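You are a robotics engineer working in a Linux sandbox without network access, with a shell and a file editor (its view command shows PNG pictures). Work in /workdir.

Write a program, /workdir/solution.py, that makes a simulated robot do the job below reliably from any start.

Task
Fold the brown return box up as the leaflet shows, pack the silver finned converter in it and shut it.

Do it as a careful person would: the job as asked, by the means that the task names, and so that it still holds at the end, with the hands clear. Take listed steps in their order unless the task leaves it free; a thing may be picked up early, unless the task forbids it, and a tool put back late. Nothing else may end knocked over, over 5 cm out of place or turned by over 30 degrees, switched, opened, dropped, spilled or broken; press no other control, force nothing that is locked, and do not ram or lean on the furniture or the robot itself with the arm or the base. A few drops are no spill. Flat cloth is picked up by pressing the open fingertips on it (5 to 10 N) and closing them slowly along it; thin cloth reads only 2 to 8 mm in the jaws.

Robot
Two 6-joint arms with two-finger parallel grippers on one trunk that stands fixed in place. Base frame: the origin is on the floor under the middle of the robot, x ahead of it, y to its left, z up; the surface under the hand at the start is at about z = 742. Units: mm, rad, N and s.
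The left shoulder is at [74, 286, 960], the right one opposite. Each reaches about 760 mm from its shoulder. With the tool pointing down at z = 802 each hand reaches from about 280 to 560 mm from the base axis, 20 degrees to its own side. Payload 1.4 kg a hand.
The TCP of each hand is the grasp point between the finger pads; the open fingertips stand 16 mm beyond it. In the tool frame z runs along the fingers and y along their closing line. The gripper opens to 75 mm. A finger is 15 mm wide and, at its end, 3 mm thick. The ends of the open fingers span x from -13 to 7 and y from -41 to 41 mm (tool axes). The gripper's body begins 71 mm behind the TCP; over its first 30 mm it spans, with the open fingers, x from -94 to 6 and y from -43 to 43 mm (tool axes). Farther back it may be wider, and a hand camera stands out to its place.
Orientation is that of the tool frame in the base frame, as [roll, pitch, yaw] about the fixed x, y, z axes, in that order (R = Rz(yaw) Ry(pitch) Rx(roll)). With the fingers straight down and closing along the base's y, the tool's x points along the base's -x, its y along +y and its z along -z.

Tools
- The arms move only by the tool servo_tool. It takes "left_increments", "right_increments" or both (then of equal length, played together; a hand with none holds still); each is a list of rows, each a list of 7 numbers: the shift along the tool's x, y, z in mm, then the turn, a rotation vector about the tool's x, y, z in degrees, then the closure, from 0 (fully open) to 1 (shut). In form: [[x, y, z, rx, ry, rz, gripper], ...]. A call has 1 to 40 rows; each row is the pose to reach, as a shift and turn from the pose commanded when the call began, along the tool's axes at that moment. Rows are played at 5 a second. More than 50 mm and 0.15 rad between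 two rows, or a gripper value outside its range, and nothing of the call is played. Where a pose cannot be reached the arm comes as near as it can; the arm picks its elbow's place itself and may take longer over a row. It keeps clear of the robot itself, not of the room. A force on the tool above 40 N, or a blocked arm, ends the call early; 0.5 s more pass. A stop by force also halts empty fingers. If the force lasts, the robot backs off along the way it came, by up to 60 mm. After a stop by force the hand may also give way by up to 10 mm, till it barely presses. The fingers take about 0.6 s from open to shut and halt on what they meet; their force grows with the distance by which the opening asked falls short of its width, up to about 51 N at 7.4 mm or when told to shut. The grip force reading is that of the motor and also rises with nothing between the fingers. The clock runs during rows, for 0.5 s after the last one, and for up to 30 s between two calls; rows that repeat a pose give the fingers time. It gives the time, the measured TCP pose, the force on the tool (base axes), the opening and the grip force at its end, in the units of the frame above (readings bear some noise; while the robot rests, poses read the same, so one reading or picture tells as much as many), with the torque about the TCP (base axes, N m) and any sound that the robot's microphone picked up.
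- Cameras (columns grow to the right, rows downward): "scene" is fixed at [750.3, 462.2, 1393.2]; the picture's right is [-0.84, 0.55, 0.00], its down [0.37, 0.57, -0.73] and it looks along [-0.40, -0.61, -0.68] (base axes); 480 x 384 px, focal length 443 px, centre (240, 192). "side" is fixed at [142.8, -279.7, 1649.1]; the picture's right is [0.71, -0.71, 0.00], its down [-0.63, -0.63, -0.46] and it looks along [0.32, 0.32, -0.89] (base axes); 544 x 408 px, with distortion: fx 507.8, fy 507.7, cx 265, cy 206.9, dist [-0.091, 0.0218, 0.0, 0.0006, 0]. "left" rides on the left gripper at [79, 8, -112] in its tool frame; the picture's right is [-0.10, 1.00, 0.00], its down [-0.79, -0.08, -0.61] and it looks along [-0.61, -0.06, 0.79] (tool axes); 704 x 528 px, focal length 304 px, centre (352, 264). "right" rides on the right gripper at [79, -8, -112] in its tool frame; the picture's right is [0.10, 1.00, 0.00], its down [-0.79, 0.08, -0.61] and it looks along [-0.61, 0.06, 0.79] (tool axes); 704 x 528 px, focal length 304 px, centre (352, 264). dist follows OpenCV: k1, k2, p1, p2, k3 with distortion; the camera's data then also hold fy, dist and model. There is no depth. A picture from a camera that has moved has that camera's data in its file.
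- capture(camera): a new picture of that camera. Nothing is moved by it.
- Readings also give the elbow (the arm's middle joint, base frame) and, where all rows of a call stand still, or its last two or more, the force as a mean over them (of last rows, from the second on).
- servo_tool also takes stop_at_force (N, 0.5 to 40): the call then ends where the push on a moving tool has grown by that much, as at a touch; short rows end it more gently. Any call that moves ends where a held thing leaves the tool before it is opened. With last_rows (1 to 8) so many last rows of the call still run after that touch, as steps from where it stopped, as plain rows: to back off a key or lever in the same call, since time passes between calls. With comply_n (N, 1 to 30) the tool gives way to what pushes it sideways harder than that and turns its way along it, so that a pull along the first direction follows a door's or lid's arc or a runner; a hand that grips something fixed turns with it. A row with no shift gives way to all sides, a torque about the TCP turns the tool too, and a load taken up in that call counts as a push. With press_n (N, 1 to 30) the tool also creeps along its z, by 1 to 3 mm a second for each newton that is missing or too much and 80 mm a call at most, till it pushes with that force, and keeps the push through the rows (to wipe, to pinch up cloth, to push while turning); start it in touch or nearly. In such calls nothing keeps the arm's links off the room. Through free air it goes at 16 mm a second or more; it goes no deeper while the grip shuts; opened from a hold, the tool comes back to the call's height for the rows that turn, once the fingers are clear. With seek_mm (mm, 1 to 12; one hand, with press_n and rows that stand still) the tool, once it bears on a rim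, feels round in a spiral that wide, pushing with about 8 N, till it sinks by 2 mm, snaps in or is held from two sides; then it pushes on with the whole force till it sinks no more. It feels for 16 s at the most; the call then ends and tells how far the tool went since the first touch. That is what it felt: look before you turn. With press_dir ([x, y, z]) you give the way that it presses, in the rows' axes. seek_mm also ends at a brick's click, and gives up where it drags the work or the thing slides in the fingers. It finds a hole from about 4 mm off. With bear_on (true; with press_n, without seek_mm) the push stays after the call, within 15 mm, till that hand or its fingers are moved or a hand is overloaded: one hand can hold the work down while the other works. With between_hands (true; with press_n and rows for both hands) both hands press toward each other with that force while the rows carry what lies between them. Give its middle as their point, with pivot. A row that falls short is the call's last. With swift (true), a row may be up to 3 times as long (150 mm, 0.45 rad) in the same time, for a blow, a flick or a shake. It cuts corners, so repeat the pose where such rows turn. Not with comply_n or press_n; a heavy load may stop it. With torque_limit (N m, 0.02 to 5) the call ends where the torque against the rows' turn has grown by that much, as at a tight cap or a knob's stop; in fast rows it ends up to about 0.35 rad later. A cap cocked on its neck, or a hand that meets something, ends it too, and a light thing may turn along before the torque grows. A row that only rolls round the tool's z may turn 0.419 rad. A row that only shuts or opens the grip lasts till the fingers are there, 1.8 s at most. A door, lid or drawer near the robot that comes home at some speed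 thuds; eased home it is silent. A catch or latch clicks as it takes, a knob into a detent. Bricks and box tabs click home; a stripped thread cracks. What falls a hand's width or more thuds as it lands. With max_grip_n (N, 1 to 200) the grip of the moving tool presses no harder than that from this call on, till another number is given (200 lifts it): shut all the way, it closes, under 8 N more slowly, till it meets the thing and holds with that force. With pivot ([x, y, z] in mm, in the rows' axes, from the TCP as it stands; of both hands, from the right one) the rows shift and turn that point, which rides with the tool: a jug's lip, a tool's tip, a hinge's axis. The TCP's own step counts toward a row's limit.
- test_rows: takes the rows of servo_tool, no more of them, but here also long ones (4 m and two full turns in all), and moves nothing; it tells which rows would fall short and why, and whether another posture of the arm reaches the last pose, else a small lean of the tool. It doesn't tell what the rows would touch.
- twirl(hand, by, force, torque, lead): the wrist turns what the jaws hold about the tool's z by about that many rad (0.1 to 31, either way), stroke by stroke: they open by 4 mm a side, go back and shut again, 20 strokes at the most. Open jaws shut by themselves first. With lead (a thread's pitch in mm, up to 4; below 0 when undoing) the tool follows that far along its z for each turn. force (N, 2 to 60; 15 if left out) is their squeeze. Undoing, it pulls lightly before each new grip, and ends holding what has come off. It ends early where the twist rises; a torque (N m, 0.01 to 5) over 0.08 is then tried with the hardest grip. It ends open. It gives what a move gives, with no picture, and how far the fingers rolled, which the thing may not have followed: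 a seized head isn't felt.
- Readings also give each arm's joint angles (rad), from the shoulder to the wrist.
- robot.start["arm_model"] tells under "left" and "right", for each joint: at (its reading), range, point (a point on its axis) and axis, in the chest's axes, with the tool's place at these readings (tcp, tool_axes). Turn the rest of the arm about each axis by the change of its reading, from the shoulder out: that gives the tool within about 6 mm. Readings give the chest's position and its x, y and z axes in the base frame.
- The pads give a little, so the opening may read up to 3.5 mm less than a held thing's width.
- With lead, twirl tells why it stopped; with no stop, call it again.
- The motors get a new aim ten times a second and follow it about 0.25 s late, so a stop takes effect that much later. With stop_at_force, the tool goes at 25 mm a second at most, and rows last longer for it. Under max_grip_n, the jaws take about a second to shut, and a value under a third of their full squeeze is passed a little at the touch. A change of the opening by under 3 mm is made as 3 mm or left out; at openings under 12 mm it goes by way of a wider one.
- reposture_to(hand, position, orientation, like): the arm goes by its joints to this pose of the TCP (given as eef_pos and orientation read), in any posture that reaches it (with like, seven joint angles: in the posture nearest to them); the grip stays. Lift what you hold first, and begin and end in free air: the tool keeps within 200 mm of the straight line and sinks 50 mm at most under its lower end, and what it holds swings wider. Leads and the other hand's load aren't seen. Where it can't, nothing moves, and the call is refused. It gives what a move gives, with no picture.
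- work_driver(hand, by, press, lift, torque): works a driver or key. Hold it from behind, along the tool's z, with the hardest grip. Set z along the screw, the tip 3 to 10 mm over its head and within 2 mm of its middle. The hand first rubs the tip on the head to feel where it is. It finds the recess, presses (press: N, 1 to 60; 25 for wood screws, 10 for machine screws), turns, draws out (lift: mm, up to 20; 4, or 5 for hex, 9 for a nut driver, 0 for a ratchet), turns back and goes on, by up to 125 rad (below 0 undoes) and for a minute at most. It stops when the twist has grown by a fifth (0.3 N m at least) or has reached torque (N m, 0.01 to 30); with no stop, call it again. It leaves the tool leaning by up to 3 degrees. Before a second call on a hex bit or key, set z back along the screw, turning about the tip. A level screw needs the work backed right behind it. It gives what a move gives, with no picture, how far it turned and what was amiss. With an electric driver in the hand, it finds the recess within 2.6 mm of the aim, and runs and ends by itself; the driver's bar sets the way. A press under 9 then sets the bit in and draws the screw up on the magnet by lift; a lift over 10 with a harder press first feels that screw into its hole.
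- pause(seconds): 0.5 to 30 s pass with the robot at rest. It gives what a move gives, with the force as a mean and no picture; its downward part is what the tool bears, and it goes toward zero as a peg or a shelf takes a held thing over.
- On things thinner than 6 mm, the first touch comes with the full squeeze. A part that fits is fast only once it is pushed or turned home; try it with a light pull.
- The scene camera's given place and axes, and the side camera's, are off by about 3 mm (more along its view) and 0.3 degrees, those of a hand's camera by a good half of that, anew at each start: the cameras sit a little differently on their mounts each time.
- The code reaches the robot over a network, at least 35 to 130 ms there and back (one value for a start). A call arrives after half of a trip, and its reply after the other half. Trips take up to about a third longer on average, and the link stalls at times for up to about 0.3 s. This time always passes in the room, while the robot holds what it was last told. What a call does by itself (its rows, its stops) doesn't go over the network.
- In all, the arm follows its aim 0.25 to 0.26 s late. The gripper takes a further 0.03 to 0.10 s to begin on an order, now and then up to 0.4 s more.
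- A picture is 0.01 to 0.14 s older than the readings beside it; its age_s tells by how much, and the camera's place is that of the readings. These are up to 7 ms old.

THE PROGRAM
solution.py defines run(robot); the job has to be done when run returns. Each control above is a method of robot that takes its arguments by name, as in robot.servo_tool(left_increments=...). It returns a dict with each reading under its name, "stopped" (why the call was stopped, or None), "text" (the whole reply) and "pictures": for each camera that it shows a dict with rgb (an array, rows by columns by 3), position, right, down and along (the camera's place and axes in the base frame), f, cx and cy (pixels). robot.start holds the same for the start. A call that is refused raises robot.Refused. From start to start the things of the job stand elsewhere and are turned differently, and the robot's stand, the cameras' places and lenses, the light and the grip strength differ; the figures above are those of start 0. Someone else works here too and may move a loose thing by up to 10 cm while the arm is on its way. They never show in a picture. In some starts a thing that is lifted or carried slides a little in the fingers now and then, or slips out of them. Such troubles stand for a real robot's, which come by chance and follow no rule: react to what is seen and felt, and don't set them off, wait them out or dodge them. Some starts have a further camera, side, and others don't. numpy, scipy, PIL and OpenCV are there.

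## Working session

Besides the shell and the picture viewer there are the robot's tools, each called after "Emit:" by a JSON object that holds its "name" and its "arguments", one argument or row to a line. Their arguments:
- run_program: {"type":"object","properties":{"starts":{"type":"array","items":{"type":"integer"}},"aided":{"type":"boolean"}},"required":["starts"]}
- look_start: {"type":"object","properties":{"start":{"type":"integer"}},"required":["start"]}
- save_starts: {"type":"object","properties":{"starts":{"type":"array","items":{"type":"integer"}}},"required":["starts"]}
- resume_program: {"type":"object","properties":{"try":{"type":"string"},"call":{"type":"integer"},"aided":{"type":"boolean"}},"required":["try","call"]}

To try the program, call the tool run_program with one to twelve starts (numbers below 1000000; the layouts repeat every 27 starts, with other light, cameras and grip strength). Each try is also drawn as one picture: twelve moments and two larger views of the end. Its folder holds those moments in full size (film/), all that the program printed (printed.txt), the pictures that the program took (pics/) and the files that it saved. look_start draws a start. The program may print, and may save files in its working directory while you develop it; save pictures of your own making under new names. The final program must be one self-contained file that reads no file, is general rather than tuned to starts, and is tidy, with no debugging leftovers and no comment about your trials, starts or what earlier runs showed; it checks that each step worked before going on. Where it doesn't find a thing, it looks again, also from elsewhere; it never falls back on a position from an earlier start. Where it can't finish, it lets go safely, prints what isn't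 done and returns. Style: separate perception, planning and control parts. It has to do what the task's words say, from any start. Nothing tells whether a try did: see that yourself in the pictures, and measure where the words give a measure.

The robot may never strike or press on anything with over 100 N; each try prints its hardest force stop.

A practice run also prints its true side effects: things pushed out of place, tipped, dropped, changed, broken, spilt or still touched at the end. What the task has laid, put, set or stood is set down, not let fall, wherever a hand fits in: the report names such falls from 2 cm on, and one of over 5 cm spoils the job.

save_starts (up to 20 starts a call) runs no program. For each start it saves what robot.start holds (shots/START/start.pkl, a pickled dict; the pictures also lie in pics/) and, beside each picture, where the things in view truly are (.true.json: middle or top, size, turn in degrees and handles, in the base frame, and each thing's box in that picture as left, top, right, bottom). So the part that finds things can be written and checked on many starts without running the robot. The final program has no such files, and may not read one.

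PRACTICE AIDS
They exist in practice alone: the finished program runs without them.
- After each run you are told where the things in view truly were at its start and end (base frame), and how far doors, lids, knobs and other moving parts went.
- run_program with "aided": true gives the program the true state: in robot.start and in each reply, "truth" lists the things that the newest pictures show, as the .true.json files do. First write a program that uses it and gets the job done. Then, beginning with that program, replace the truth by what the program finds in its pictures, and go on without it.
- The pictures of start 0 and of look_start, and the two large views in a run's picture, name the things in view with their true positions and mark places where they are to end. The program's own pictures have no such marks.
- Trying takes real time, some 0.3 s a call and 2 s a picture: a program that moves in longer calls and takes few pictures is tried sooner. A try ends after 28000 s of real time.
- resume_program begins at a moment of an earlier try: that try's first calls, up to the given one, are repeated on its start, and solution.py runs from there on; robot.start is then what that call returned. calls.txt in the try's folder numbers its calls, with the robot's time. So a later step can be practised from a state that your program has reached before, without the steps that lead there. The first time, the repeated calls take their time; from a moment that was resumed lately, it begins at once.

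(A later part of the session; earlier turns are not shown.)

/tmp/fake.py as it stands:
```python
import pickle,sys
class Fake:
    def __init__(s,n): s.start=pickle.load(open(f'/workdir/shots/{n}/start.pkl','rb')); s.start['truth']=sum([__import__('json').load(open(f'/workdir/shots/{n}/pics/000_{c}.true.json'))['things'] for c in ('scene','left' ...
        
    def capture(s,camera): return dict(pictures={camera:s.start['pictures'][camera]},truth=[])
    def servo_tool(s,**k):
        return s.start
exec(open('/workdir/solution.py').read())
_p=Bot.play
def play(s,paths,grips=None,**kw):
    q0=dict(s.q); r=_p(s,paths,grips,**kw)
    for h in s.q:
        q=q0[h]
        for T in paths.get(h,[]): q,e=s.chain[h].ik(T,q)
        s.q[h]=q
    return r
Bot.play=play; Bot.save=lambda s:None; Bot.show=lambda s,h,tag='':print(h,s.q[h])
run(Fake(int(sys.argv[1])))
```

```bash
cd /workdir; cat dev/rig.py dev/e5.py dev/main.py dev/cal.py
```

```text
HANDS = ('left', 'right')
HAND = {1: 'left', -1: 'right'}
STIFF = np.array([80, 80, 80, 10, 10, 10.]); DRAG = np.array([.5, .8, .6, .1, .07, .06]); FLEX = 0.06
class Aim:
    """The fingertips' pose T and opening, and the force F (base axes) that the tool point `at` is to put on the work."""
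    def __init__(s, T, opening=None, F=(0, 0, 0), at=(0, 0, 0)):
        s.T, s.opening, s.F, s.at = T, opening, np.array(F, float), np.array(at, float)
    def point(s): return apply(s.T, s.at)
def spot(B, p, R, opening=None, F=(0, 0, 0), finger=0, x=0.):
    at = np.array([x, finger * (opening or 0) / 2, 0.])
    return Aim(B @ pose(R, np.array(p, float) - R @ at), opening, B[:3, :3] @ F, at)
def between(A, B, step, turn):
    P = interp(A.T, B.T, step, turn); n = len(P)
    return [Aim(T, A.opening + (B.opening - A.opening) * (k + 1) / n, A.F + (B.F - A.F) * (k + 1) / n, B.at) for k, T in enumerate(P)]
CHECK = None
class Rig:
    def __init__(s, robot, start=None):
        s.robot = robot; s.last = robot.start; s.start = start = start or robot.start
        s.model = {h: ArmModel(start, h) for h in HANDS}
        s.log = []; s.calls = 0; s.truth = {}
        s.qc = {h: s.joints(h) for h in HANDS}; s.qd = dict(s.qc)
        s.cmd = {h: read_pose(robot.start, h) for h in HANDS}
        s.now = {h: Aim(s.tip(h), 75.0) for h in HANDS}
    def joints(s, h):
        return s.model[h].chain.ik(read_pose(s.last, h), np.array(s.last[h + '_joint angles'])[Chain.JOINTS], -0.1)[0]
    def tip(s, h):
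        q = s.joints(h)
        return s.model[h].tip(q - FLEX * (s.qc[h] - q))
    def point(s, h): return apply(s.tip(h), s.now[h].at)
    def push(s, h):
        q = s.joints(h); _, P, A = s.model[h].chain.frames(q)
        J = np.cross(A, s.point(h) - P) / 1000
        return np.linalg.lstsq(J / DRAG[:, None], STIFF * (s.qc[h] - q) / DRAG, rcond=None)[0]
    def plan(s, h, path):
        q = s.qd[h]; out = []; m = s.model[h]
        for k, a in enumerate(path):
            q, e = m.solve(a.T, q)
            if e > 0.5: raise RuntimeError('unreachable %s row %d of %d err %.1f q %s p %s' % (h, k, len(path), e, q, a.T[:3, 3]))
            _, P, A = m.chain.frames(q)
            tau = np.cross(A, a.point() - P) @ a.F / 1000
            out.append((q, np.clip(q + (1 + FLEX) * tau / STIFF, m.chain.lo + 0.005, m.chain.hi - 0.005), a))
        return out
    def play(s, paths, **kw):
        n = max(len(p) for p in paths.values()); Q = {}
        for h, path in paths.items():
            Q[h] = s.plan(h, path); Q[h] += Q[h][-1:] * (n - len(path))
        if CHECK: CHECK(s, Q)
        fine = {h: [] for h in Q}; prev = {h: s.qc[h] for h in Q}
        for k in range(n):
            gaps = [pose_gap(s.model[h].chain.fk(Q[h][k][1]), s.model[h].chain.fk(prev[h])) for h in Q]
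            m = int(max(max(np.linalg.norm(d[:3]) / 42, np.linalg.norm(d[3:]) / 0.13) for d in gaps)) + 1
            for h in Q:
                qd, q, a = Q[h][k]
                fine[h] += [(qd, prev[h] + (q - prev[h]) * (j + 1) / m, a) for j in range(m)]; prev[h] = q
        Q = fine; n = len(Q[h])
        for i in range(0, n, 40):
            args = {}
            for h in paths:
                rows = []
                for qd, q, a in Q[h][i:i + 40]:
                    T = s.model[h].chain.fk(q); D = inv(s.cmd[h]) @ T
                    rows.append([*map(float, D[:3, 3]), *map(float, np.degrees(rotvec(D[:3, :3]))), float(np.clip(1 - a.opening / 75, 0, 1))])
                args[h + '_increments'] = rows; s.cmd[h], s.qc[h], s.qd[h], s.now[h] = T, q, qd, a
            s.last = s.robot.servo_tool(**args, **kw); s.note()
            if s.last['stopped']:
                print('STOPPED', s.last['stopped'])
                for h in paths: s.cmd[h] = read_pose(s.last, h); s.qd[h] = s.qc[h] = s.joints(h); s.now[h] = Aim(s.tip(h), s.now[h].opening)
                break
        return s.last
    def state(s): return dict(cmd=dict(s.cmd), qc=dict(s.qc), qd=dict(s.qd), now={h: dict(vars(a)) for h, a in s.now.items()})
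    def note(s):
        s.calls += 1
        s.log.append(dict(kind='move', r={k: v for k, v in s.last.items() if k != 'pictures'}, **s.state()))
        if 'truth' in s.last: s.truth.update(truth_of(s.last))
        for l in s.last['text'].split('\n'):
            if not l.startswith(('time_s', 'left_', 'right_', 'chest', 'left joints', 'right joints', 'stops so far', 'stopped in')): print('  NOTE', l)
    def go(s, step=30., turn=0.12, hold=0, options={}, **targets):
        paths = {}
        for h, Ts in targets.items():
            A = s.now[h]; A = Aim(s.model[h].tip(s.qd[h]), A.opening, A.F, A.at); paths[h] = []
            for T in (Ts if isinstance(Ts, list) else [Ts]):
                T = Aim(T.T, A.opening if T.opening is None else T.opening, T.F, T.at)
                paths[h] += between(A, T, step, turn); A = T
            paths[h] += [A] * hold
        return s.play(paths, **options)
    def move(s, h, aims, step=30., hold=0, **kw): return s.go(step=step, hold=hold, **{h: aims}, **kw)
    def insist(s, h, aim, axes=None, tries=3, within=1.2):
        """Bring the tool point to the aim against whatever resists, along the given axes."""
        extra = np.zeros(3); P = np.eye(3) if axes is None else np.array(axes).T @ np.array(axes)
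        for _ in range(tries):
            e = P @ (aim.point() - s.point(h))
            if np.linalg.norm(e) < within: return True
            extra += e
            s.move(h, Aim(shift(extra) @ aim.T, aim.opening, aim.F, aim.at), 3, 1)
        return np.linalg.norm(P @ (aim.point() - s.point(h))) < 2 * within
    def pause(s, t): s.last = s.robot.pause(seconds=t); s.note()
    def snap(s, cam):
        r = s.robot.capture(camera=cam); s.seen = r; s.calls += 1
        if 'truth' in r: s.truth.update(truth_of(r))
        s.log.append(dict(kind='pic', cam=cam, r=r, truth=dict(s.truth), last={k: v for k, v in s.last.items() if k != 'pictures'}, **s.state()))
        return r['pictures'][cam]
    def save(s): pickle.dump(dict(start=s.start, log=s.log, model={h: (m.x, m.tip_in_camera) for h, m in s.model.items()}), open('log.pkl', 'wb'))
    def show(s, h, tag, B):
        t = s.truth
        ang = {''.join(w[0] for w in k.split()): v['now'] for k, v in t.items() if 'now' in v}
        old = getattr(s, 'shown', {}); new = {k: v for k, v in ang.items() if abs(v - old.get(k, 0)) > 0.9}; s.shown = {**old, **new}
        bx = t.get('box'); where = '%d %d %d %d' % (*bx['centre'][:2], bx['yaw'] + 90, bx['tilt']) if bx else ''
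        same = where == getattr(s, 'where', None); s.where = where
        f = lambda v: ' '.join('%.1f' % x for x in v)
        print('%s %s %s F %s |%s| %s' % (tag, h[0], f(apply(inv(B), s.point(h))), f(B[:3, :3].T @ s.push(h)), ' '.join('%s=%.0f' % kv for kv in new.items()), '' if same else where))
START, FROM = 1, None
def cs(a): return np.cos(np.radians(a)), np.sin(np.radians(a))
def park(g, s, z=130):
    return spot(g.B, (0, s * 150, z), tool(-s * 70, 20, 0))
def rise(g, h, dz, opening=None):
    a = g.now[h]
    return Aim(shift([0, 0, dz]) @ a.T, opening)
def hold(g, s, u, v, force, az=82, tilt=36, opening=45):
    h = HAND[s]; R = tool(-s * az, tilt, 0); at = lambda z, f=0: spot(g.B, (u, v, z), R, opening, (0, 0, -f), x=7)
    g.move(h, [at(70), at(14)], hold=1)
    g.move(h, [at(3), at(3, force / 2), at(3, force)], 5, 1); g.show(h, 'hold', g.B)
def unhold(g, s):
    h = HAND[s]; a = g.now[h]
    g.move(h, [Aim(a.T, None, a.F / 2, a.at), Aim(a.T, None, a.F * 0, a.at), rise(g, h, 70), park(g, s)])
def side(g, s):
    h = HAND[s]; B = g.B
    def at(v, z, fv=0, fz=0, tilt=4): return spot(B, (0, s * v, z), tool(-s * 90, tilt, s * 90), 30, (0, s * fv, fz), s)
    g.move(h, [at(130, 70), at(129, 14)], hold=1)
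    g.move(h, at(127, 1, 0, -3), 5, 1)
    g.move(h, [at(120, 0, -2, -3), at(119, 0, -6, -3), at(118, 0, -10, -4), at(117, 0, -14, -4)], 3, 1); g.show(h, 'push', B)
    def arc(a, N=14):
        c, n = cs(a); ft = min(0.25 * a, 4.5)
        return at(81.5 + 36 * c, 38 * n, -N * c - ft * n, -N * n + ft * c + 1.5)
    g.move(h, [arc(a, 12) for a in range(0, 37, 3)], 5, 1); g.show(h, 'lift', B)
    g.move(h, [arc(36, 6), at(118, 20), at(130, 16), at(128, 3, tilt=30), at(124, 1, 0, -2, 30)], 6, 1); g.show(h, 'off', B)
    def sweep(a, f=3):
        c, n = cs(a); r = 30; t = 30
        if a < 60: return at(81.5 + 38 * c + 1.5 * n - 8 * cs(t)[1], max(38 * n - 8 * cs(t)[0], 1), -f * n, f * c, t)
        return at(81.5 + r * c + 1.5 * n, 1.5 + r * n - 1.5 * c, -f * n, f * c, t)
    for a, t in ((70, 0), (105, 0), (105, 0), (105, 10), (140, 0), (140, 3), (140, 25)):
        g.move(h, [sweep(k) for k in range(10, a, 12)] + [sweep(a)], 10, 1)
        if t: g.pause(t)
        g.show(h, 'a%d %ds' % (a, t), B)
        g.move(h, [sweep(k, 0) for k in range(a - 15, 20, -20)] + [at(124, 5, tilt=30)], 15); g.show(h, ' off', B)
        for w in (3, 10): g.pause(w); print('   wait', g.truth['left side']['now'], end='')
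        print()
    for w in (30, 30): g.pause(w); print('   wait', g.truth['left side']['now'], end='')
def ear(g, s, e):
    h = HAND[s]; B = g.B; R = tool(-s * 90, 43, 0)
    def at(a, r=34, z=22, f=1.2):
        c, n = cs(a); clear = 1.5 + 4 + 2 * n
        return spot(B, (e * (45.7 + r * c + clear * n), s * (81.5 - r * n + clear * c), z), R, 0, (-e * f * n, -s * f * c, 0))
    g.move(h, [at(-25, z=70, f=0), at(-25, f=0)], hold=1)
    g.move(h, [at(a) for a in range(-10, 101, 10)], 6, 1); g.show(h, 'ear', B)
    g.move(h, [at(65, f=0), at(60, z=70, f=0)], 8); g.show(h, 'off', B)
def left_side(g):
    g.go(left=park(g, 1), right=park(g, -1)); g.snap('scene'); g.snap('side')
    hold(g, -1, 0, -40, 22); side(g, 1)
def right_side(g):
    hold(g, 1, 0, 42, 22); side(g, -1)
def ears(g):
    ear(g, -1, -1); ear(g, -1, 1); g.move('right', park(g, -1)); unhold(g, 1)
    hold(g, -1, 5, -42, 18); ear(g, 1, 1); ear(g, 1, -1); g.move('left', park(g, 1)); g.snap('left')
STAGES = [left_side]
FAKE = False
def run(robot):
    stages = list(STAGES)
    if FROM:
        S = pickle.load(open('/workdir/runs/%s/state_%s.pkl' % FROM, 'rb'))
        g = Rig(robot, S['start']); g.calls = S['calls']; g.truth = S['truth']
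        for h in HANDS: g.model[h].x, g.model[h].tip_in_camera = S['model'][h]
        g.cmd, g.qc, g.qd = S['cmd'], S['qc'], S['qd']; g.now = {h: Aim(**a) for h, a in S['now'].items()}
        g.B = S['B']; stages = stages[[f.__name__ for f in stages].index(FROM[1]) + 1:]
    else:
        g = Rig(robot); c = CAL[START]; g.B = box_pose(c['box'])
        for h in HANDS: g.model[h].x, g.model[h].tip_in_camera = map(np.array, c[h])
    try:
        for f in stages:
            f(g); print('==', f.__name__, 'call', g.calls, 't=%.0f' % g.last['time_s'])
            pickle.dump(dict(start=g.start, calls=g.calls, truth=g.truth, B=g.B, model={h: (m.x, m.tip_in_camera) for h, m in g.model.items()}, **g.state()), open('state_%s.pkl' % f.__name__, 'wb'))
    finally:
        g.save()
CAL = {}
CAL[0] = dict(box=[394.06895128391506, -33.42204704904211, -0.0545591735280421],left=([-0.010058437841455109, 0.01227595773110386, 0.008166070690761015, 0.051934978058709204, -0.008458310764705714, 0.036487731495458545, 15.488536749862392, -1.2731664024612783, 0.8189796489918149, 0.00015231318167376588, -0.022218428175239946, -0.009455319467097495, -0.36026803177032657, 0.3188812354865313, 0.0746046903539174, -0.001938337059919095, 9.780944381284522e-06, 0.000247315540865177, -0.006198283703577682, 0.0005597035237941731, -0.005482931330729933, -0.00771949267033332, -0.006422721392019324, -0.001347307374127323, 0.07323335176943002, -0.6079533460512425],[[-0.0977048681105314, 0.9952154283282959, -9.982399412435008e-05, 0.14714012399542298], [-0.7868657401821462, -0.07731163489932845, -0.6122623767934762, -15.672118399450422], [-0.6093406811260076, -0.05974246669262242, 0.7906546477434847, 149.9448166982024], [0.0, 0.0, 0.0, 1.0]]),right=([0.0005216643913562491, 0.0030470298574824064, 0.020084336942684383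, -0.028076067019571934, 0.00767948455637191, -0.002540286757400374, 2.481092005345863, 1.0538774477674984, 2.0879839441474517, -0.002097660616294399, -0.018177031945922472, 0.0010517842430225013, -0.5631692225998889, 1.7246218726742841, 1.677475565394018, 0.0004472428091267448, -0.0005015853454189242, 0.000532513987228923, -0.007535331947349743, -0.0043680667313363, -0.009329092193814016, -0.010293210144530227, -0.007010923975305662, -0.000876406752986288, 0.9148063003785374, -1.5396808151416863],[[0.0977048681105314, 0.9952154283282959, 9.982399412435008e-05, -0.14714012399542298], [-0.7868657401821462, 0.07731163489932845, -0.6122623767934762, -15.672118399450422], [-0.6093406811260076, 0.05974246669262242, 0.7906546477434847, 149.9448166982024], [0.0, 0.0, 0.0, 1.0]]))
CAL[1] = dict(box=[385.8196173762219, 92.3787388409125, 0.2195942159488589],left=([-0.012242351660151224, 0.009072931939825871, 0.00034298712592578933, -0.043087328078743554, -0.03317178938975674, 0.007073698762509904, -5.866608315108445, 1.2794864604759582, 2.054354820016234, -0.003783222705763398, -0.014651015700586384, 0.003674506607608959, -1.6075802697865753, 0.11684087440523981, 1.0903299241839772, -0.00012722122236125076, -0.0013730474013699734, 0.0019045367846909252, -0.009633252313815153, -0.0031194764915839102, -0.0055527439436821565, -0.005946586638747793, -0.01101761872051119, -1.897674378185018e-05, 0.5487311950179804, -1.3558722963572158],[[-0.0977048681105314, 0.9952154283282959, -9.982399412435008e-05, 0.14714012399542298], [-0.7868657401821462, -0.07731163489932845, -0.6122623767934762, -15.672118399450422], [-0.6093406811260076, -0.05974246669262242, 0.7906546477434847, 149.9448166982024], [0.0, 0.0, 0.0, 1.0]]),right=([-0.015188961209041734, -0.0002469897283140031, 0.010898429885168781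, -0.011777710231139845, -0.059865016072024255, 0.019582009416923254, 2.7753510299678905, -3.6745417231914153, 0.49226761956469856, -0.003547011574795176, -0.01181689753988482, 0.0040485510079247425, -0.3714157620044047, -0.012560767955569433, 2.531185666397954, -0.003829815135926144, 0.0013824172079820835, 0.001991064697699995, -0.010179422275154329, -0.0009755707961494403, -0.004782888142499678, -0.0051066569374539844, -0.007787179826513779, -0.000939503891603545, -0.4351286927676576, -1.0538657040348869],[[0.0977048681105314, 0.9952154283282959, 9.982399412435008e-05, -0.13678091579982565], [-0.7868657401821462, 0.07731163489932845, -0.6122623767934762, -15.321890555886336], [-0.6093406811260076, 0.05974246669262242, 0.7906546477434847, 146.63178496675638], [0.0, 0.0, 0.0, 1.0]]))
CAL[15] = dict(box=[405.11454922249516, 108.64836629885356, -0.11929136425603114],left=([-0.019869822047070478, 0.015585213440012667, 0.0025039861077182967, 0.038578530997683734, -0.030960377338119165, 0.005816577798688954, 12.717814470621246, -1.4103130663217955, 1.7182521534251005, -0.0007100143537430703, -0.019345988134654286, -0.006863969874774342, 1.2289822842018923, -0.04777192235167029, 0.06981381581933795, -0.0024437947211249037, 0.0034461065266646863, 0.00025925102469941016, -0.00953995340247785, -0.003311989200158594, -0.00492799848804431, -0.006573086002460311, -0.011934506743152587, -0.00010124460945653184, 0.3197073305957516, -1.066103022930386],[[-0.0977048681105314, 0.9952154283282959, -9.982399412435008e-05, 0.14714012399542298], [-0.7868657401821462, -0.07731163489932845, -0.6122623767934762, -15.672118399450422], [-0.6093406811260076, -0.05974246669262242, 0.7906546477434847, 149.9448166982024], [0.0, 0.0, 0.0, 1.0]]),right=([0.003964671163728829, 0.011450127111189893, -0.0009968228746146555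, -0.02799604482500011, 0.0016179248950531854, 0.0248255995956483, -2.1288362778090986, -1.4043317141285503, 2.9939979566803956, -0.002692174584552504, -0.013229034718745388, -2.1282629851123965e-05, -0.26368941648025235, 1.5493418387962619, 2.458246925096086, 0.0019744297064462715, -0.0014587154755899003, -0.00043005653275122427, -0.01087893652248868, -0.0024849783962252983, -0.004442651648241849, -0.004745421393519903, -0.008888870999821679, -0.0008605737063072183, -0.6199166505659384, -1.0215978777763588],[[0.0977048681105314, 0.9952154283282959, 9.982399412435008e-05, -0.14714012399542298], [-0.7868657401821462, 0.07731163489932845, -0.6122623767934762, -15.672118399450422], [-0.6093406811260076, 0.05974246669262242, 0.7906546477434847, 149.9448166982024], [0.0, 0.0, 0.0, 1.0]]))

CAL[1]['left'][1][0][3], CAL[1]['left'][1][1][3], CAL[1]['left'][1][2][3] = 1.7625, -14.236, 147.954
```

```bash
cd /workdir; cat dev/arm.py dev/track.py dev/clear.py dev/fake.py dev/mk.sh dev/mont.py
```

```text
TABLE = 740.0
TIP = pose(np.eye(3), [0, 0, 16.0])
inv = np.linalg.inv
def mount(h):
    s = 1 if h == 'left' else -1
    U, _, V = np.linalg.svd(np.array([[-0.0978 * s, -0.7869, -0.6093], [0.9952, -0.0773 * s, -0.0596 * s], [0, -0.6123, 0.7906]]))
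    return pose(U @ V, [79.05, 7.6 * s, -112.15])
def shift(p): return pose(np.eye(3), p)
def pose_gap(A, B):
    """small motion that takes B to A, in base axes"""
    return np.r_[A[:3, 3] - B[:3, 3], rotvec(A[:3, :3] @ B[:3, :3].T)]
DEG = np.pi / 180
class ArmModel:
    SIGMA = np.r_[[3 * DEG] * 6, [8, 8, 4], [0.7 * DEG] * 3, [1.5, 1.5, 3], [0.3 * DEG] * 3, [0.4 * DEG] * 6, [1.0] * 2]
    MID = np.array([.7, .7, 1.4, .8, 1.5, 0])
    def __init__(s, start, h):
        s.h = h; s.chain = Chain(start, h); s.x = np.zeros(len(s.SIGMA)); s.mount = mount(h)
        s.tip_in_camera = inv(s.mount) @ TIP
    def camera(s, q, x=None):
        x = s.x if x is None else x
        T, P, _ = s.chain.frames(q + x[:6] + x[18:24] * (q - s.MID))
        T[:3, 3] += x[24] * (P[2] - P[1]) / 264 + x[25] * (P[3] - P[2]) / 252
        B = shift([400, 0, TABLE])
        return B @ twist(x[6:12]) @ inv(B) @ T @ s.mount @ twist(x[12:18])
    def tip(s, q): return s.camera(q) @ s.tip_in_camera
    def solve(s, T, q, margin=0.01):
        """joint readings at which the fingertips truly are at T"""
        q = np.array(q, float); W = np.array([1, 1, 1, 200, 200, 200.]); c = s.chain
        for _ in range(40):
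            M = s.tip(q); e = pose_gap(T, M) * W
            if np.linalg.norm(e) < 0.03: break
            _, P, A = c.frames(q + s.x[:6])
            J = np.vstack([np.cross(A, M[:3, 3] - P).T, A.T]) * W[:, None]
            d = np.linalg.solve(J.T @ J + 25 * np.eye(6), J.T @ e)
            q = np.clip(q + d / max(1, np.abs(d).max() / 0.4), c.lo + margin, c.hi - margin)
        return q, np.linalg.norm(e)
    def joints_of_picture(s, p, q):
        return s.chain.ik(cam_pose(p) @ inv(s.mount), q, -0.1)[0]

def box_pose(b): return pose(rz(np.degrees(b[2])), [b[0], b[1], TABLE])

def calibrate(models, views, box, box_sigma=(30, 30, 0.2)):
    """views: (hand, q, T box->camera, H)"""
    n = len(ArmModel.SIGMA); at = {'left': 0, 'right': n}
    sigma = np.r_[ArmModel.SIGMA, ArmModel.SIGMA, box_sigma]
    x0 = np.r_[np.zeros(2 * n), box]; x = np.r_[models['left'].x, models['right'].x, box]
    floor = np.diag(np.r_[[0.35] * 3, [0.06 * DEG] * 3] ** 2)
    whiten = [np.linalg.cholesky(inv(2 * inv(H) + floor)).T for _, _, _, H in views]
    def gap(x, v):
        h, q, T, _ = v
        E = inv(models[h].camera(q, x[at[h]:at[h] + n])) @ box_pose(x[-3:]) @ inv(T)
        return np.r_[E[:3, 3], rotvec(E[:3, :3])]
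    for it in range(5):
        A = np.eye(len(x)); g = (x - x0) / sigma; chi = []
        for v, W in zip(views, whiten):
            r = W @ gap(x, v); cols = np.r_[at[v[0]]:at[v[0]] + n, 2 * n:2 * n + 3]
            J = np.array([(W @ gap(x + 1e-3 * sigma[i] * np.eye(len(x))[i], v) - r) / 1e-3 for i in cols]).T
            w = 1 / (1 + r @ r / 25) if it > 1 else 1.0
            A[np.ix_(cols, cols)] += w * J.T @ J; g[cols] += w * J.T @ r; chi.append(np.linalg.norm(r))
        x = x - sigma * np.linalg.solve(A, g)
    for h in at: models[h].x = x[at[h]:at[h] + n]
    return x[-3:], np.array(chi)

def fingertip_pixel(p, guess):
    """Where the end of an open finger shows against a plain light background, or None."""
    x0, y0 = np.round(guess).astype(int) - [20, 12]
    patch = p['rgb'][y0:y0 + 26, x0:x0 + 40].astype('f4').mean(-1)
    patch = cv2.resize(patch, None, fx=4, fy=4, interpolation=cv2.INTER_CUBIC)
    dark, light = np.percentile(patch[72:], 8), np.median(patch[:40])
    if light < 1.6 * dark or patch[:16].min() < 0.7 * light: return None
    n, label, stats, _ = cv2.connectedComponentsWithStats((patch < (dark + light) / 2).astype(np.uint8))
    if n < 2: return None
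    blob = label == 1 + stats[1:, 4].argmax(); width = blob.sum(1)
    top = np.argmax(width >= 10)
    if not 8 < top < 76 or not 22 < width[top + 16] < 52: return None
    col = np.nonzero(blob[top + 4:top + 20])[1].mean()
    return np.array([x0 + (col + 0.5) / 4 - 0.5, y0 + top / 4 - 0.5])

def tips_from_pictures(model, pictures, opening=74.8):
    """The fingertips' pose in the camera frame, from where the open fingers show."""
    ends = np.array([[6, -1, 16], [6, 1, 16]]) * [1, opening / 2 + 1.6, 1]
    C = apply(inv(model.mount), ends); bias = np.array([[-0.8, 0.7], [1.3, 0.7]]); p = pictures[0]
    seen = [[q for q in (fingertip_pixel(k, project(p, c)) for k in pictures) if q is not None] for c in C]
    if not all(seen): return None
    pix = np.array([np.median(q, 0) for q in seen]) - bias
    t, r, _ = gauss_newton(lambda t: (project(p, C + t) - pix).ravel(), np.zeros(3), np.array([2., 2., 4.]), 0.5)
    return shift(t) @ inv(model.mount) @ TIP
from scipy.ndimage import map_coordinates
def cam_pose(p):
    U, _, V = np.linalg.svd(np.array([p['right'], p['down'], p['along']]).T)
    return pose(U @ V, p['position'])
def twist(x):
    return pose(Rot.from_rotvec(x[3:]).as_matrix(), x[:3])
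def project(p, C):
    xy = C[..., :2] / np.maximum(C[..., 2:], 1.0)
    if p.get('dist') is not None:
        k1, k2, p1, p2, k3 = p['dist']; x, y = xy[..., 0], xy[..., 1]; r2 = np.minimum(x * x + y * y, 1.5)
        g = 1 + r2 * (k1 + r2 * (k2 + r2 * k3))
        xy = np.stack([x * g + 2 * p1 * x * y + p2 * (r2 + 2 * x * x), y * g + p1 * (r2 + 2 * y * y) + 2 * p2 * x * y], -1)
    return xy * [p['f'], p.get('fy', p['f'])] + [p['cx'] - 0.5, p['cy'] - 0.5]
SAMPLES = outline_samples()

def sample_points(angles, S=SAMPLES):
    F = np.array(list(panel_frames(angles).values()))[S[:, 0].astype(int)]
    P = np.einsum('nij,nj->ni', F[:, :3, :3], S[:, 1:4]) + F[:, :3, 3]
    return P, np.einsum('nij,nj->ni', F[:, :3, :3], S[:, 7:10])

def render(p, T, angles, k=3):
    """mask of the box in the picture; T: box to camera"""
    h, w = p['rgb'].shape[:2]; mask = np.zeros((h * k, w * k), np.uint8)
    def pix(P):
        C = apply(T, P)
        if C[:, 2].min() < 15:
            out = []
            for a, b in zip(C, np.roll(C, -1, 0)):
                if a[2] >= 15: out.append(a)
                if (a[2] >= 15) != (b[2] >= 15): out.append(a + (b - a) * (15 - a[2]) / (b[2] - a[2]))
            if len(out) < 3: return None
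            C = np.array(out)
        return np.round(((project(p, C) + 0.5) * k - 0.5) * 8).astype(np.int32)
    for name, F in panel_frames(angles).items():
        poly = np.array(PANELS[name][3], float)
        lo, hi = (apply(F, np.c_[poly, np.full(len(poly), z)]) for z in (0, THICK))
        faces = [lo, hi] + [np.array([lo[i - 1], lo[i], hi[i], hi[i - 1]]) for i in range(len(poly))]
        for f in faces:
            q = pix(f)
            if q is not None: cv2.fillPoly(mask, [q], 1, shift=3)
        if name == 'base':
            for slot in SLOTS:
                q = [pix(np.c_[slot, np.full(4, z)]) for z in (0, THICK)]
                if q[0] is None or q[1] is None: continue
                area, inter = cv2.intersectConvexConvex(q[0].astype('f4'), q[1].astype('f4'))
                if area > 0: cv2.fillPoly(mask, [inter.reshape(-1, 2).round().astype(np.int32)], 0, shift=3)
    return mask

def lookup(img, xy, order=1):
    return map_coordinates(img, [xy[..., 1], xy[..., 0]], order=order, mode='nearest')

class View:
    def __init__(s, p):
        s.p = p; rgb = cv2.GaussianBlur(p['rgb'].astype('f4'), (0, 0), 0.7) + 2
        sm = cv2.GaussianBlur(rgb, (0, 0), 1.0)
        gr, br = sm[..., 1] / sm[..., 0], sm[..., 2] / sm[..., 0]
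        card = (gr > 0.72) & (gr < 0.88) & (br > 0.48) & (br < 0.72) & (sm[..., 0] > 50)
        s.kg, s.kb = (np.median(gr[card]), np.median(br[card])) if card.sum() > 200 else (0.82, 0.62)
        s.d = (rgb[..., 1] - s.kg * rgb[..., 0]) + (rgb[..., 2] - s.kb * rgb[..., 0])
        s.card = (np.abs(gr - s.kg) < 0.07) & (np.abs(br - s.kb) < 0.12)
        s.mat = (gr > s.kg * 1.19) & (sm[..., 1] > sm[..., 2] * 1.02) & (sm[..., 1] > 55)
        s.lum = rgb.mean(-1)
    def edges(s, T, angles, reach):
        p = s.p; h, w = s.d.shape; k = 3
        mask = render(p, T, angles, k)
        P, tang = sample_points(angles); C = apply(T, P)
        xy = project(p, C); t = project(p, apply(T, P + tang)) - xy
        t /= np.linalg.norm(t, axis=1)[:, None] + 1e-9
        n = np.c_[t[:, 1], -t[:, 0]]
        inside = lambda q: lookup(mask, (q + 0.5) * k - 0.5, 0) > 0
        n[inside(xy + 0.8 * n)] *= -1
        ok = (C[:, 2] > 20) & (xy > 6).all(1) & (xy < [w - 7, h - 7]).all(1)
        for a in (0.8, 2, 4): ok &= ~inside(xy + a * n)
        for a in (0.8, 2.5): ok &= inside(xy - a * n)
        idx = np.flatnonzero(ok); xy, n, t = xy[idx], n[idx], t[idx]
        st = np.arange(-reach - 8, reach + 8.1, 0.5)
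        line = xy[:, None] + st[None, :, None] * n[:, None]
        D = sum(lookup(s.d, line + a * t[:, None]) for a in (-1.2, 0, 1.2)) / 3
        card, mat = lookup(s.card.astype('f4'), line), lookup(s.mat.astype('f4'), line)
        m = len(st); c = np.arange(16, m - 16)
        grad = D[:, c + 3] - D[:, c - 3]
        good = (np.maximum(card[:, c - 7], card[:, c - 15]) > 0.5) & (np.maximum(mat[:, c + 5], mat[:, c + 8]) > 0.5)
        score = grad * good * np.exp(-0.5 * (st[c] / (reach + 1e-3)) ** 2)
        j = score.argmax(1); r = np.arange(len(idx)); keep = score[r, j] > 8
        j = c[j]
        near = j[:, None] + np.arange(-4, 5); g = np.maximum(D[r[:, None], near + 1] - D[r[:, None], near - 1], 0) ** 2 + 1e-6
        off = (g * st[near]).sum(1) / g.sum(1) + 0.15
        return idx[keep], (xy + off[:, None] * n)[keep], n[keep], len(idx)

def gauss_newton(fun, x, sigma, scale, x0=None, iters=4, eps=1e-3):
    x = np.array(x, float); x0 = np.zeros_like(x) if x0 is None else x0
    for _ in range(iters):
        r = fun(x); J = np.array([(fun(x + eps * sigma[i] * np.eye(len(x))[i]) - r) / eps for i in range(len(x))]).T
        w = 1 / (1 + (r / scale) ** 2) / scale ** 2
        H = J.T @ (J * w[:, None]) + np.eye(len(x))
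        x = x - sigma * np.linalg.solve(H, J.T @ (w * r) + (x - x0) / sigma)
    return x, fun(x), H / np.outer(sigma, sigma)

def fit_view(v, T0, angles={}, reaches=(40, 25, 12, 6, 3, 3)):
    """T0: box to camera."""
    x = np.zeros(6); P, _ = sample_points(angles)
    for reach in reaches:
        idx, xy, n, total = v.edges(twist(x) @ T0, angles, reach)
        f = lambda x: ((project(v.p, apply(twist(x) @ T0, P[idx])) - xy) * n).sum(1)
        x, r, H = gauss_newton(f, x, np.array([12, 12, 12, .06, .06, .06]), max(reach / 4, 0.7))
    return twist(x) @ T0, dict(idx=idx, xy=xy, n=n, r=r, total=total, H=H)

def overlay(v, T, angles={}, fit=None, k=2):
    im = cv2.resize(v.p['rgb'][..., ::-1], None, fx=k, fy=k, interpolation=cv2.INTER_CUBIC)
    for name, F in panel_frames(angles).items():
        for poly in [PANELS[name][3]] + (SLOTS if name == 'base' else []):
            C = apply(T @ F, np.c_[poly, np.full(len(poly), THICK)])
            if C[:, 2].min() > 10: cv2.polylines(im, [(((project(v.p, C) + .5) * k - .5) * 8).round().astype(np.int32)], True, (255, 80, 0), 1, cv2.LINE_AA, 3)
    if fit:
        for q in fit['xy']: cv2.circle(im, tuple(((q + .5) * k - .5).round().astype(int)), 1, (0, 0, 255), -1)
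    return im
# offline clearance model
from scipy.spatial import cKDTree
def _box(x, y, d, step=6):
    g = [np.linspace(a, b, max(2, int(abs(b - a) / step) + 1)) for a, b in (x, y, d)]
    P = np.stack(np.meshgrid(*g, indexing='ij'), -1).reshape(-1, 3)
    on = sum((P[:, i] == g[i][0]) | (P[:, i] == g[i][-1]) for i in range(3)) > 0
    return P[on] * [1, 1, -1]
_F = []
for d in np.r_[0:30:3, 30:82:6]:
    x0 = np.interp(d, [0, 20, 40, 58, 66], [-6, -20, -40, -65, -94]); t = np.interp(d, [0, 20, 40, 60], [3, 6, 13, 27])
    for x in np.linspace(x0, 7, int((7 - x0) / 5) + 2):
        _F += [(x, 0, -d), (x, t, -d)]
_F = np.array(_F)
_BODY = np.vstack([_box((-90, 6), (-48, 48), (82, 107), 8), _box((66, 92), (-13, 13), (115, 141), 8), _box((-14, 66), (-4, 4), (129, 137), 8)] +
                  [[(-44 + 31 * np.cos(a), 31 * np.sin(a), -d) for a in np.arange(0, 6.28, .4)] for d in range(107, 200, 10)])
def hand_points(opening):
    f = _F + [0, opening / 2, 0]
    return np.vstack([f, f * [1, -1, 1], _BODY])
def arm_points(m, q):
    _, P, _ = m.chain.frames(q + m.x[:6]); P = P + m.x[6:9]
    seg = lambda a, b: [a + (b - a) * t for t in np.linspace(0, 1, 8)]
    return np.array(seg(P[2], P[3]) + seg(P[3], P[4]) + seg(P[4], P[5]))
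def panel_gap(P, B, angles, skip=()):
    best = (1e9, '')
    for name, F in panel_frames(angles).items():
        if name in skip: continue
        L = apply(inv(B @ F), P); poly = np.array(PANELS[name][3]); lo, hi = np.r_[poly.min(0), 0], np.r_[poly.max(0), 3]
        d = np.linalg.norm(np.maximum(np.maximum(lo - L, L - hi), 0), axis=1).min()
        best = min(best, (d, name))
    return best
def clearance(rig, Q):
    n = len(next(iter(Q.values()))); worst = dict(hands=1e9, shelf=1e9, table=1e9, joint=1e9)
    for k in range(n):
        H, A = {}, {}
        for h in HANDS:
            q, a = (Q[h][k][0], Q[h][k][2]) if h in Q else (rig.qd[h], rig.now[h])
            L = hand_points(a.opening); H[h] = apply(rig.model[h].tip(q), L); A[h] = arm_points(rig.model[h], q)
            worst['table'] = min(worst['table'], H[h][L[:, 2] < -30, 2].min() - 740)
            S = H[h]; worst['shelf'] = min(worst['shelf'], np.hypot(np.maximum(S[:, 0] - 165, 0), np.maximum(S[:, 2] - 855, 0)).min())
            if h in Q:
                c = rig.model[h].chain; worst['joint'] = min(worst['joint'], np.degrees(np.minimum(Q[h][k][1] - c.lo, c.hi - Q[h][k][1]).min()))
        tl, tr = cKDTree(H['left']), cKDTree(H['right'])
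        d = min(tl.query(H['right'])[0].min(), tl.query(A['right'])[0].min() - 35, tr.query(A['left'])[0].min() - 35, cKDTree(A['left']).query(A['right'])[0].min() - 70)
        worst['hands'] = min(worst['hands'], d)
    bad = {k: round(v) for k, v in worst.items() if v < dict(hands=15, shelf=15, table=8, joint=3)[k]}
    if bad: print('   !! call', rig.calls + 1, bad)
import sys,pickle,numpy as np
src=open('/workdir/solution.py').read(); G={}; exec(src,G); exec(open('/workdir/dev/clear.py').read(),G); G['CHECK']=G['clearance']; G['FROM']=None; G['FAKE']=True
from scipy.spatial.transform import Rotation as Rot
class R:
    class Refused(Exception): pass
    def __init__(s,n):
        s.start=pickle.load(open(f'/workdir/shots/{n}/start.pkl','rb')); s.cur={k:v for k,v in s.start.items() if k not in('truth','arm_model')}
        s.cur['text']='time_s'; s.cur['stopped']=None
        s.ch={h:G['Chain'](s.start,h) for h in('left','right')}
    def servo_tool(s,**k):
        s.cur=dict(s.cur)
        for h in('left','right'):
            rows=k.get(h+'_increments')
            if not rows: continue
            assert len(rows)<=40
            T0=G['read_pose'](s.cur,h); q=np.array(s.cur[h+'_joint angles'])[G['Chain'].JOINTS]; prev=np.eye(4)
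            for r in rows:
                D=G['pose'](Rot.from_rotvec(np.radians(r[3:6])).as_matrix(),r[:3]); T=T0@D
                d=np.linalg.inv(prev)@D; prev=D
                assert np.linalg.norm(d[:3,3])<50 and np.linalg.norm(G['rotvec'](d[:3,:3]))<0.15,('row too long',d)
                q,e=s.ch[h].ik(T,q,0)
            s.cur[h+'_eef_pos']=T[:3,3]; s.cur[h+'_orientation']=Rot.from_matrix(T[:3,:3]).as_euler('xyz'); s.cur[h+'_joint angles']=np.insert(q,2,0)
            n=len(rows); s.cur[h+'_opening']=75*(1-rows[-1][6])
        s.cur['time_s']+=n*.2+.5
        return s.cur
    def pause(s,seconds): return s.cur
    def capture(s,camera): return dict(pictures=s.start['pictures'])
import os; os.chdir('/tmp')
G['run'](R(int(sys.argv[1])))

#!/bin/bash
cd /workdir; cat dev/kin.py dev/base.py dev/model.py dev/track.py dev/arm.py dev/rig.py $(for f in "$@"; do echo dev/$f.py; done) > solution.py
import sys,cv2,numpy as np,glob
# usage: mont.py out cols scale files...
out,cols,sc=sys.argv[1],int(sys.argv[2]),float(sys.argv[3])
ims=[]
for f in sys.argv[4:]:
    im=cv2.imread(f); im=cv2.resize(im,None,fx=sc,fy=sc,interpolation=cv2.INTER_AREA if sc<1 else cv2.INTER_CUBIC)
    cv2.putText(im,f.split('/')[-1][:-4],(4,16),0,0.55,(0,255,255),1,cv2.LINE_AA); ims.append(im)
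H=max(i.shape[0] for i in ims);W=max(i.shape[1] for i in ims)
ims=[cv2.copyMakeBorder(i,0,H-i.shape[0],0,W-i.shape[1],0) for i in ims]
while len(ims)%cols: ims.append(np.zeros_like(ims[0]))
cv2.imwrite(out,np.vstack([np.hstack(ims[i:i+cols]) for i in range(0,len(ims),cols)]))
```

View /workdir/start0/pics/000_scene.png

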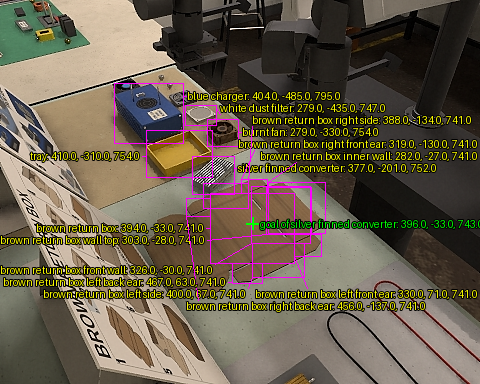

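```bash
cd /workdir; ls runs/016_start1 runs/016_start1/film runs/016_start1/pics; ls v | head -100; cat shots/1/pics/000_scene.true.json | head -150
```

```text
runs/016_start1:
calls.txt
film
film.png
log.pkl
pics
printed.txt
solution.py
state_left_side.pkl

runs/016_start1/film:
00_0s.png
01_11s.png
02_24s.png
03_46s.png
04_64s.png
05_88s.png
06_93s.png
07_112s.png
08_129s.png
09_174s.png
10_221s.png
11_251s.png

runs/016_start1/pics:
000_left.json
000_left.png
000_right.json
000_right.png
000_scene.json
000_scene.png
000_side.json
000_side.png
002_scene.json
002_scene.png
003_side.json
003_side.png
a.png
b.png
scene0.png
scene1.png
scene2.png
{"time_s": 0.0, "things": [{"name": "brown return box", "centre": [386.0, 92.0, 741.0], "size": [163.0, 98.0, 3.0], "yaw": -77.0, "tilt": 0, "foot_top_z": [740.0, 743.0], "box": [204, 206, 252, 252]}, {"name": "silver finned converter", "centre": [328.0, -132.0, 752.0], "size": [102.0, 50.0, 24.0], "yaw": 17.0, "tilt": 0, "foot_top_z": [740.0, 764.0], "box": [286, 186, 297, 202]}, {"name": "brown return box inside", "top": [387.0, 93.0, 743.0], "size": [136.0, 61.0], "yaw": -77.0}, {"name": "brown return box left side", "centre": [364.0, 191.0, 741.0], "moves": "turns", "axis": [0.98, 0.22, 0.0], "pivot": [368.0, 172.0, 741.0], "now": 0.0, "shut_open": [90.0, 0.0], "box": [199, 243, 232, 261]}, {"name": "brown return box left front ear", "centre": [296.0, 175.0, 741.0], "handles": [[281.0, 164.0, 741.0]], "moves": "turns", "axis": [-0.22, 0.98, 0.0], "pivot": [319.0, 181.0, 741.0], "now": -0.0, "shut_open": [90.0, 0.0], "box": [228, 252, 246, 264]}, {"name": "brown return box right front ear", "centre": [340.0, -21.0, 741.0], "handles": [[322.0, -20.0, 741.0]], "moves": "turns", "axis": [-0.22, 0.98, 0.0], "pivot": [363.0, -16.0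, 741.0], "now": -0.0, "shut_open": [90.0, 0.0]}, {"name": "brown return box left back ear", "centre": [430.0, 205.0, 741.0], "handles": [[447.0, 201.0, 741.0]], "moves": "turns", "axis": [0.22, -0.98, 0.0], "pivot": [408.0, 201.0, 741.0], "now": 0.0, "shut_open": [90.0, 0.0], "box": [188, 239, 204, 251]}, {"name": "brown return box front wall", "centre": [319.0, 77.0, 741.0], "moves": "turns", "axis": [-0.22, 0.98, 0.0], "pivot": [338.0, 82.0, 741.0], "now": -0.0, "shut_open": [90.0, 0.0], "box": [233, 214, 260, 256]}, {"name": "brown return box wall top", "centre": [297.0, 73.0, 741.0], "moves": "turns", "axis": [-0.22, 0.98, 0.0], "pivot": [301.0, 73.0, 741.0], "now": -0.0, "shut_open": [90.0, 0.0], "box": [245, 225, 260, 256]}, {"name": "brown return box back wall", "centre": [452.0, 107.0, 741.0], "moves": "turns", "axis": [0.22, -0.98, 0.0], "pivot": [434.0, 103.0, 741.0], "now": 0.0, "shut_open": [90.0, 0.0], "box": [192, 204, 224, 242]}, {"name": "brown return box inner wall", "centre": [276.0, 68.0, 741.0], "handles": [[266.0, 66.0, 741.0]], "moves": "turns", "axis": [-0.22, 0.98, 0.0], "pivot": [294.0, 72.0, 741.0], "now": 0.0, "shut_open": [90.0, 0.0], "box": [247, 228, 264, 259]}, {"name": "brown return box right side", "centre": [408.0, -6.0, 741.0], "moves": "turns", "axis": [-0.98, -0.22, 0.0], "pivot": [404.0, 13.0, 741.0], "now": 0.0, "shut_open": [90.0, 0.0], "box": [225, 198, 254, 214]}, {"name": "brown return box left lid wing", "centre": [497.0, 209.0, 741.0], "handles": [[503.0, 220.0, 741.0]], "moves": "turns", "axis": [0.98, 0.22, 0.0], "pivot": [497.0, 196.0, 741.0], "now": 0.0, "shut_open": [90.0, 0.0], "box": [169, 230, 191, 241]}, {"name": "brown return box lid", "centre": [514.0, 121.0, 741.0], "moves": "turns", "axis": [0.22, -0.98, 0.0], "pivot":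 [471.0, 111.0, 741.0], "now": 0.0, "shut_open": [90.0, 0.0], "box": [168, 196, 210, 238]}, {"name": "burnt fan", "centre": [279.0, -280.0, 754.0], "size": [69.0, 60.0, 25.0], "yaw": -96.0, "tilt": 0, "foot_top_z": [742.0, 767.0], "box": [302, 161, 326, 183]}, {"name": "tray", "centre": [410.0, -260.0, 754.0], "size": [104.0, 120.0, 24.0], "yaw": -90.0, "tilt": 0, "foot_top_z": [742.0, 766.0], "box": [261, 145, 302, 175]}]}
```

```bash
cd /workdir; for r in 014 015 016; do echo "== $r"; cut -c1-150 runs/${r}_start1/printed.txt | head -70; done
```

```text
== 014
hold r -3.0 -42.1 4.0 F 0.3 0.8 -22.9 || 386 92 13 0
push l 1.1 115.5 -0.1 F 0.0 -13.2 -2.4 || 386 91 12 0
lift l 2.7 105.2 20.5 F -0.2 -12.3 -1.3 |ls=33| 388 87 12 0
off l 0.3 126.1 19.2 F 0.1 0.2 -0.1 |ls=11| 
a90 l 6.4 63.4 35.1 F -0.0 -0.0 -0.5 || 
a90 l 5.1 82.4 32.0 F 0.1 0.2 0.9 || 
off l 0.3 94.7 27.4 F -0.0 0.3 0.3 || 
a100 l 4.8 78.6 30.5 F 0.0 0.1 1.5 || 
off l 0.9 92.6 28.9 F -0.0 0.4 -0.6 || 
a108 l 5.4 74.3 28.4 F -0.1 0.0 1.5 || 
off l 0.7 93.6 26.3 F 0.1 0.5 0.2 || 
away l 1.1 147.9 130.4 F -0.1 -0.1 -0.2 || 
== left_side call 25 t=47
hold l -3.8 46.3 0.4 F -0.2 -0.3 -21.3 || 389 88 12 0
push r -1.1 -120.3 1.7 F 0.2 14.1 -4.1 || 389 89 12 0
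lift r 2.6 -36.0 31.2 F 0.1 3.6 -2.4 |rs=49| 389 90 13 0
off r -2.6 -124.3 18.5 F 0.3 -0.6 0.7 |rs=35| 
a90 r 1.7 -81.6 26.7 F -0.3 2.9 1.4 |rs=96| 
a106 r 1.7 -75.8 26.7 F -0.3 3.4 0.3 |rs=109| 
held r 1.4 -74.9 26.1 F -0.3 3.3 0.4 |rs=111| 
off r -1.1 -97.3 24.7 F -0.0 0.3 0.7 |rs=70| 
away r 0.3 -148.1 129.6 F 0.2 0.3 -0.7 |rs=65| 
== right_side call 39 t=86
  NOTE stops so far: 1, the hardest at 40 N
  NOTE stopped in row 8 (right hand): the force on the tool passed its limit at 40 N (the readings are from after the stop); the commanded pose is now
STOPPED stopped in row 8 (right hand): the force on the tool passed its limit at 40 N (the readings are from after the stop); the commanded pose is no
  NOTE stops so far: 1, the hardest at 40 N
ear r -68.9 -57.6 32.7 F 5.4 6.1 -9.7 |rs=126 rfe=15 lbe=2 rbe=-3 fw=-10 bw=3 wt=3 iw=4| 390 90 12 3
  NOTE stops so far: 1, the hardest at 40 N
off r -72.3 -55.6 64.4 F -0.2 -1.5 2.3 |rs=71 rfe=4 rbe=-1 fw=0 bw=0 wt=1 iw=1| 398 115 4 0
  NOTE stops so far: 1, the hardest at 40 N
  NOTE stops so far: 1, the hardest at 40 N
ear r 36.0 -48.1 13.6 F -0.0 -0.5 0.5 |lfe=1 rbe=0| 355 143 -10 0
  NOTE stops so far: 1, the hardest at 40 N
off r 65.7 -54.9 63.5 F -0.2 -0.8 1.6 || 
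  NOTE stops so far: 1, the hardest at 40 N
  NOTE stops so far: 1, the hardest at 40 N
  NOTE stops so far: 1, the hardest at 40 N
  NOTE stops so far: 1, the hardest at 40 N
hold r 3.8 -40.4 3.9 F 0.3 0.2 -18.5 |rs=52| 354 137 -11 0
  NOTE stops so far: 1, the hardest at 40 N
  NOTE stops so far: 1, the hardest at 40 N
ear l 80.0 8.4 92.1 F 1.0 -2.3 -16.8 || 
  NOTE stops so far: 1, the hardest at 40 N
off l 100.9 26.8 144.0 F 1.2 -2.2 -16.6 || 
  NOTE stops so far: 1, the hardest at 40 N
  NOTE stops so far: 1, the hardest at 40 N
ear l 6.5 5.0 87.8 F 1.9 -5.3 -19.0 || 
  NOTE stops so far: 1, the hardest at 40 N
off l -33.6 26.5 119.3 F 0.5 -4.7 -18.8 || 
  NOTE stops so far: 1, the hardest at 40 N
== ears call 57 t=131
== 015
hold r -4.0 -42.6 3.3 F 0.5 1.0 -23.3 || 386 92 13 0
push l 0.8 116.3 0.1 F 0.1 -13.3 -3.0 || 
lift l 1.4 110.4 18.1 F -0.1 -11.9 1.0 |ls=29| 387 90 12 0
off l 2.2 128.5 0.9 F -0.4 -1.2 -2.3 |ls=9| 
a60 l -0.4 106.3 23.2 F -0.2 -4.2 1.0 |ls=41| 
 off l 2.4 116.0 4.9 F -0.3 -1.0 -1.3 |ls=18| 
 wait l 2.4 115.4 4.0 F -0.2 -0.6 -0.6 || 
a90 l -0.7 87.1 29.0 F -0.0 -3.7 0.0 |ls=75| 
 off l 1.8 108.4 17.7 F -0.1 -0.6 -0.4 |ls=36| 
 wait l 1.6 108.4 17.7 F -0.1 -0.6 -0.5 || 
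a120 l -0.8 71.6 29.0 F -0.0 -3.9 -3.0 |ls=105| 
 back105 l -0.6 74.5 29.1 F 0.1 -1.3 0.6 |ls=100| 
 back90 l -0.4 80.2 29.6 F 0.2 -1.2 1.7 |ls=88| 
 off l 0.6 100.3 24.8 F -0.0 -0.3 0.2 |ls=54| 
 wait l 0.5 100.5 24.8 F -0.1 -0.3 0.2 || 
a135 l -0.3 62.2 26.0 F 0.0 -2.9 -3.4 |ls=125| 
 off l 1.4 95.9 27.1 F -0.1 -0.2 0.5 |ls=63| 
 wait l 1.4 96.0 27.2 F -0.1 -0.3 0.4 || 
a150 l 0.4 57.4 23.2 F -0.1 -2.9 -5.7 |ls=135 lfe=-2 lbe=-2| 
 back135 l 0.9 58.2 23.2 F -0.0 -0.1 -0.3 || 
 back120 l 0.9 63.6 27.1 F 0.0 -0.2 0.6 |ls=122 lbe=-1| 
 off l 0.4 90.6 28.8 F -0.1 0.2 1.1 |ls=73| 
 wait l 0.2 90.5 28.6 F -0.1 0.4 1.3 || 
a165 l -0.3 55.7 22.3 F 0.0 -4.3 -10.0 |ls=139 lfe=-10 lbe=-10| 
 off l -0.4 83.2 29.8 F 0.1 0.7 1.0 |ls=86 lfe=-1 lbe=-1| 
 wait l -0.6 83.3 29.7 F 0.1 0.7 1.0 || 
 wait l -0.6 83.6 29.7 F 0.1 0.6 1.0 |ls=84| 387 91 12 0
 wait l -0.8 84.0 29.8 F 0.1 0.5 1.0 |ls=84| 387 91 13 0
== left_side call 35 t=118
== 016
hold r -4.6 -42.0 3.1 F 0.4 0.7 -22.9 || 386 92 13 0
push l 0.8 115.6 -0.6 F 0.1 -13.1 -2.2 || 386 91 13 0
lift l 1.6 110.1 19.2 F -0.0 -11.8 -0.0 |ls=31| 387 90 12 0
off l 1.7 128.6 0.7 F -0.2 -1.5 -2.9 |ls=10| 
a70 0s l -0.7 103.9 24.1 F -0.1 -5.1 0.1 |ls=46| 
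 off l 2.2 123.7 7.5 F -0.1 -0.9 -1.3 |ls=20| 
   wait 20.2   wait 20.2
a105 0s l -1.1 79.7 28.6 F -0.2 -3.2 -0.1 |ls=89| 387 91 12 0
 off l 1.0 122.9 7.1 F -0.1 0.1 0.2 |ls=43| 
   wait 43.4   wait 43.4
a105 0s l -0.5 76.7 31.0 F -0.1 -3.1 -1.7 |ls=96| 
 off l 0.4 121.5 6.2 F 0.0 0.6 1.3 |ls=47| 
   wait 47.3   wait 47.3
a105 10s l 1.3 75.5 30.9 F -0.3 -2.5 -0.8 |ls=98| 
 off l 1.1 121.6 6.2 F 0.0 0.3 0.7 |ls=49| 
   wait 48.5   wait 48.1
a140 0s l -0.4 60.1 24.9 F -0.0 -2.5 -3.9 |ls=131| 
 off l 2.2 122.4 7.1 F -0.1 -0.3 -1.4 |ls=49| 
   wait 49.1   wait 48.8
a140 3s l 1.4 58.6 24.1 F -0.2 -1.9 -2.9 |ls=133| 
 off l 2.6 119.3 8.0 F -0.2 1.0 0.8 |ls=56| 
   wait 55.7   wait 55.3
a140 25s l 0.9 55.7 25.6 F 0.0 -1.6 -3.1 |ls=135 lfe=-2 lbe=-2| 
 off l 1.3 119.7 9.1 F -0.1 0.7 -0.2 |ls=56| 
   wait 55.9   wait 55.6
   wait 55.2   wait 55.1== left_side call 43 t=251
```

```bash
cd /workdir; python3 dev/mont.py v/a.png 4 0.75 runs/014_start1/film/*.png; python3 -c "
import cv2;print(cv2.imread('v/a.png').shape)"
```

```text
(900, 1920, 3)
```

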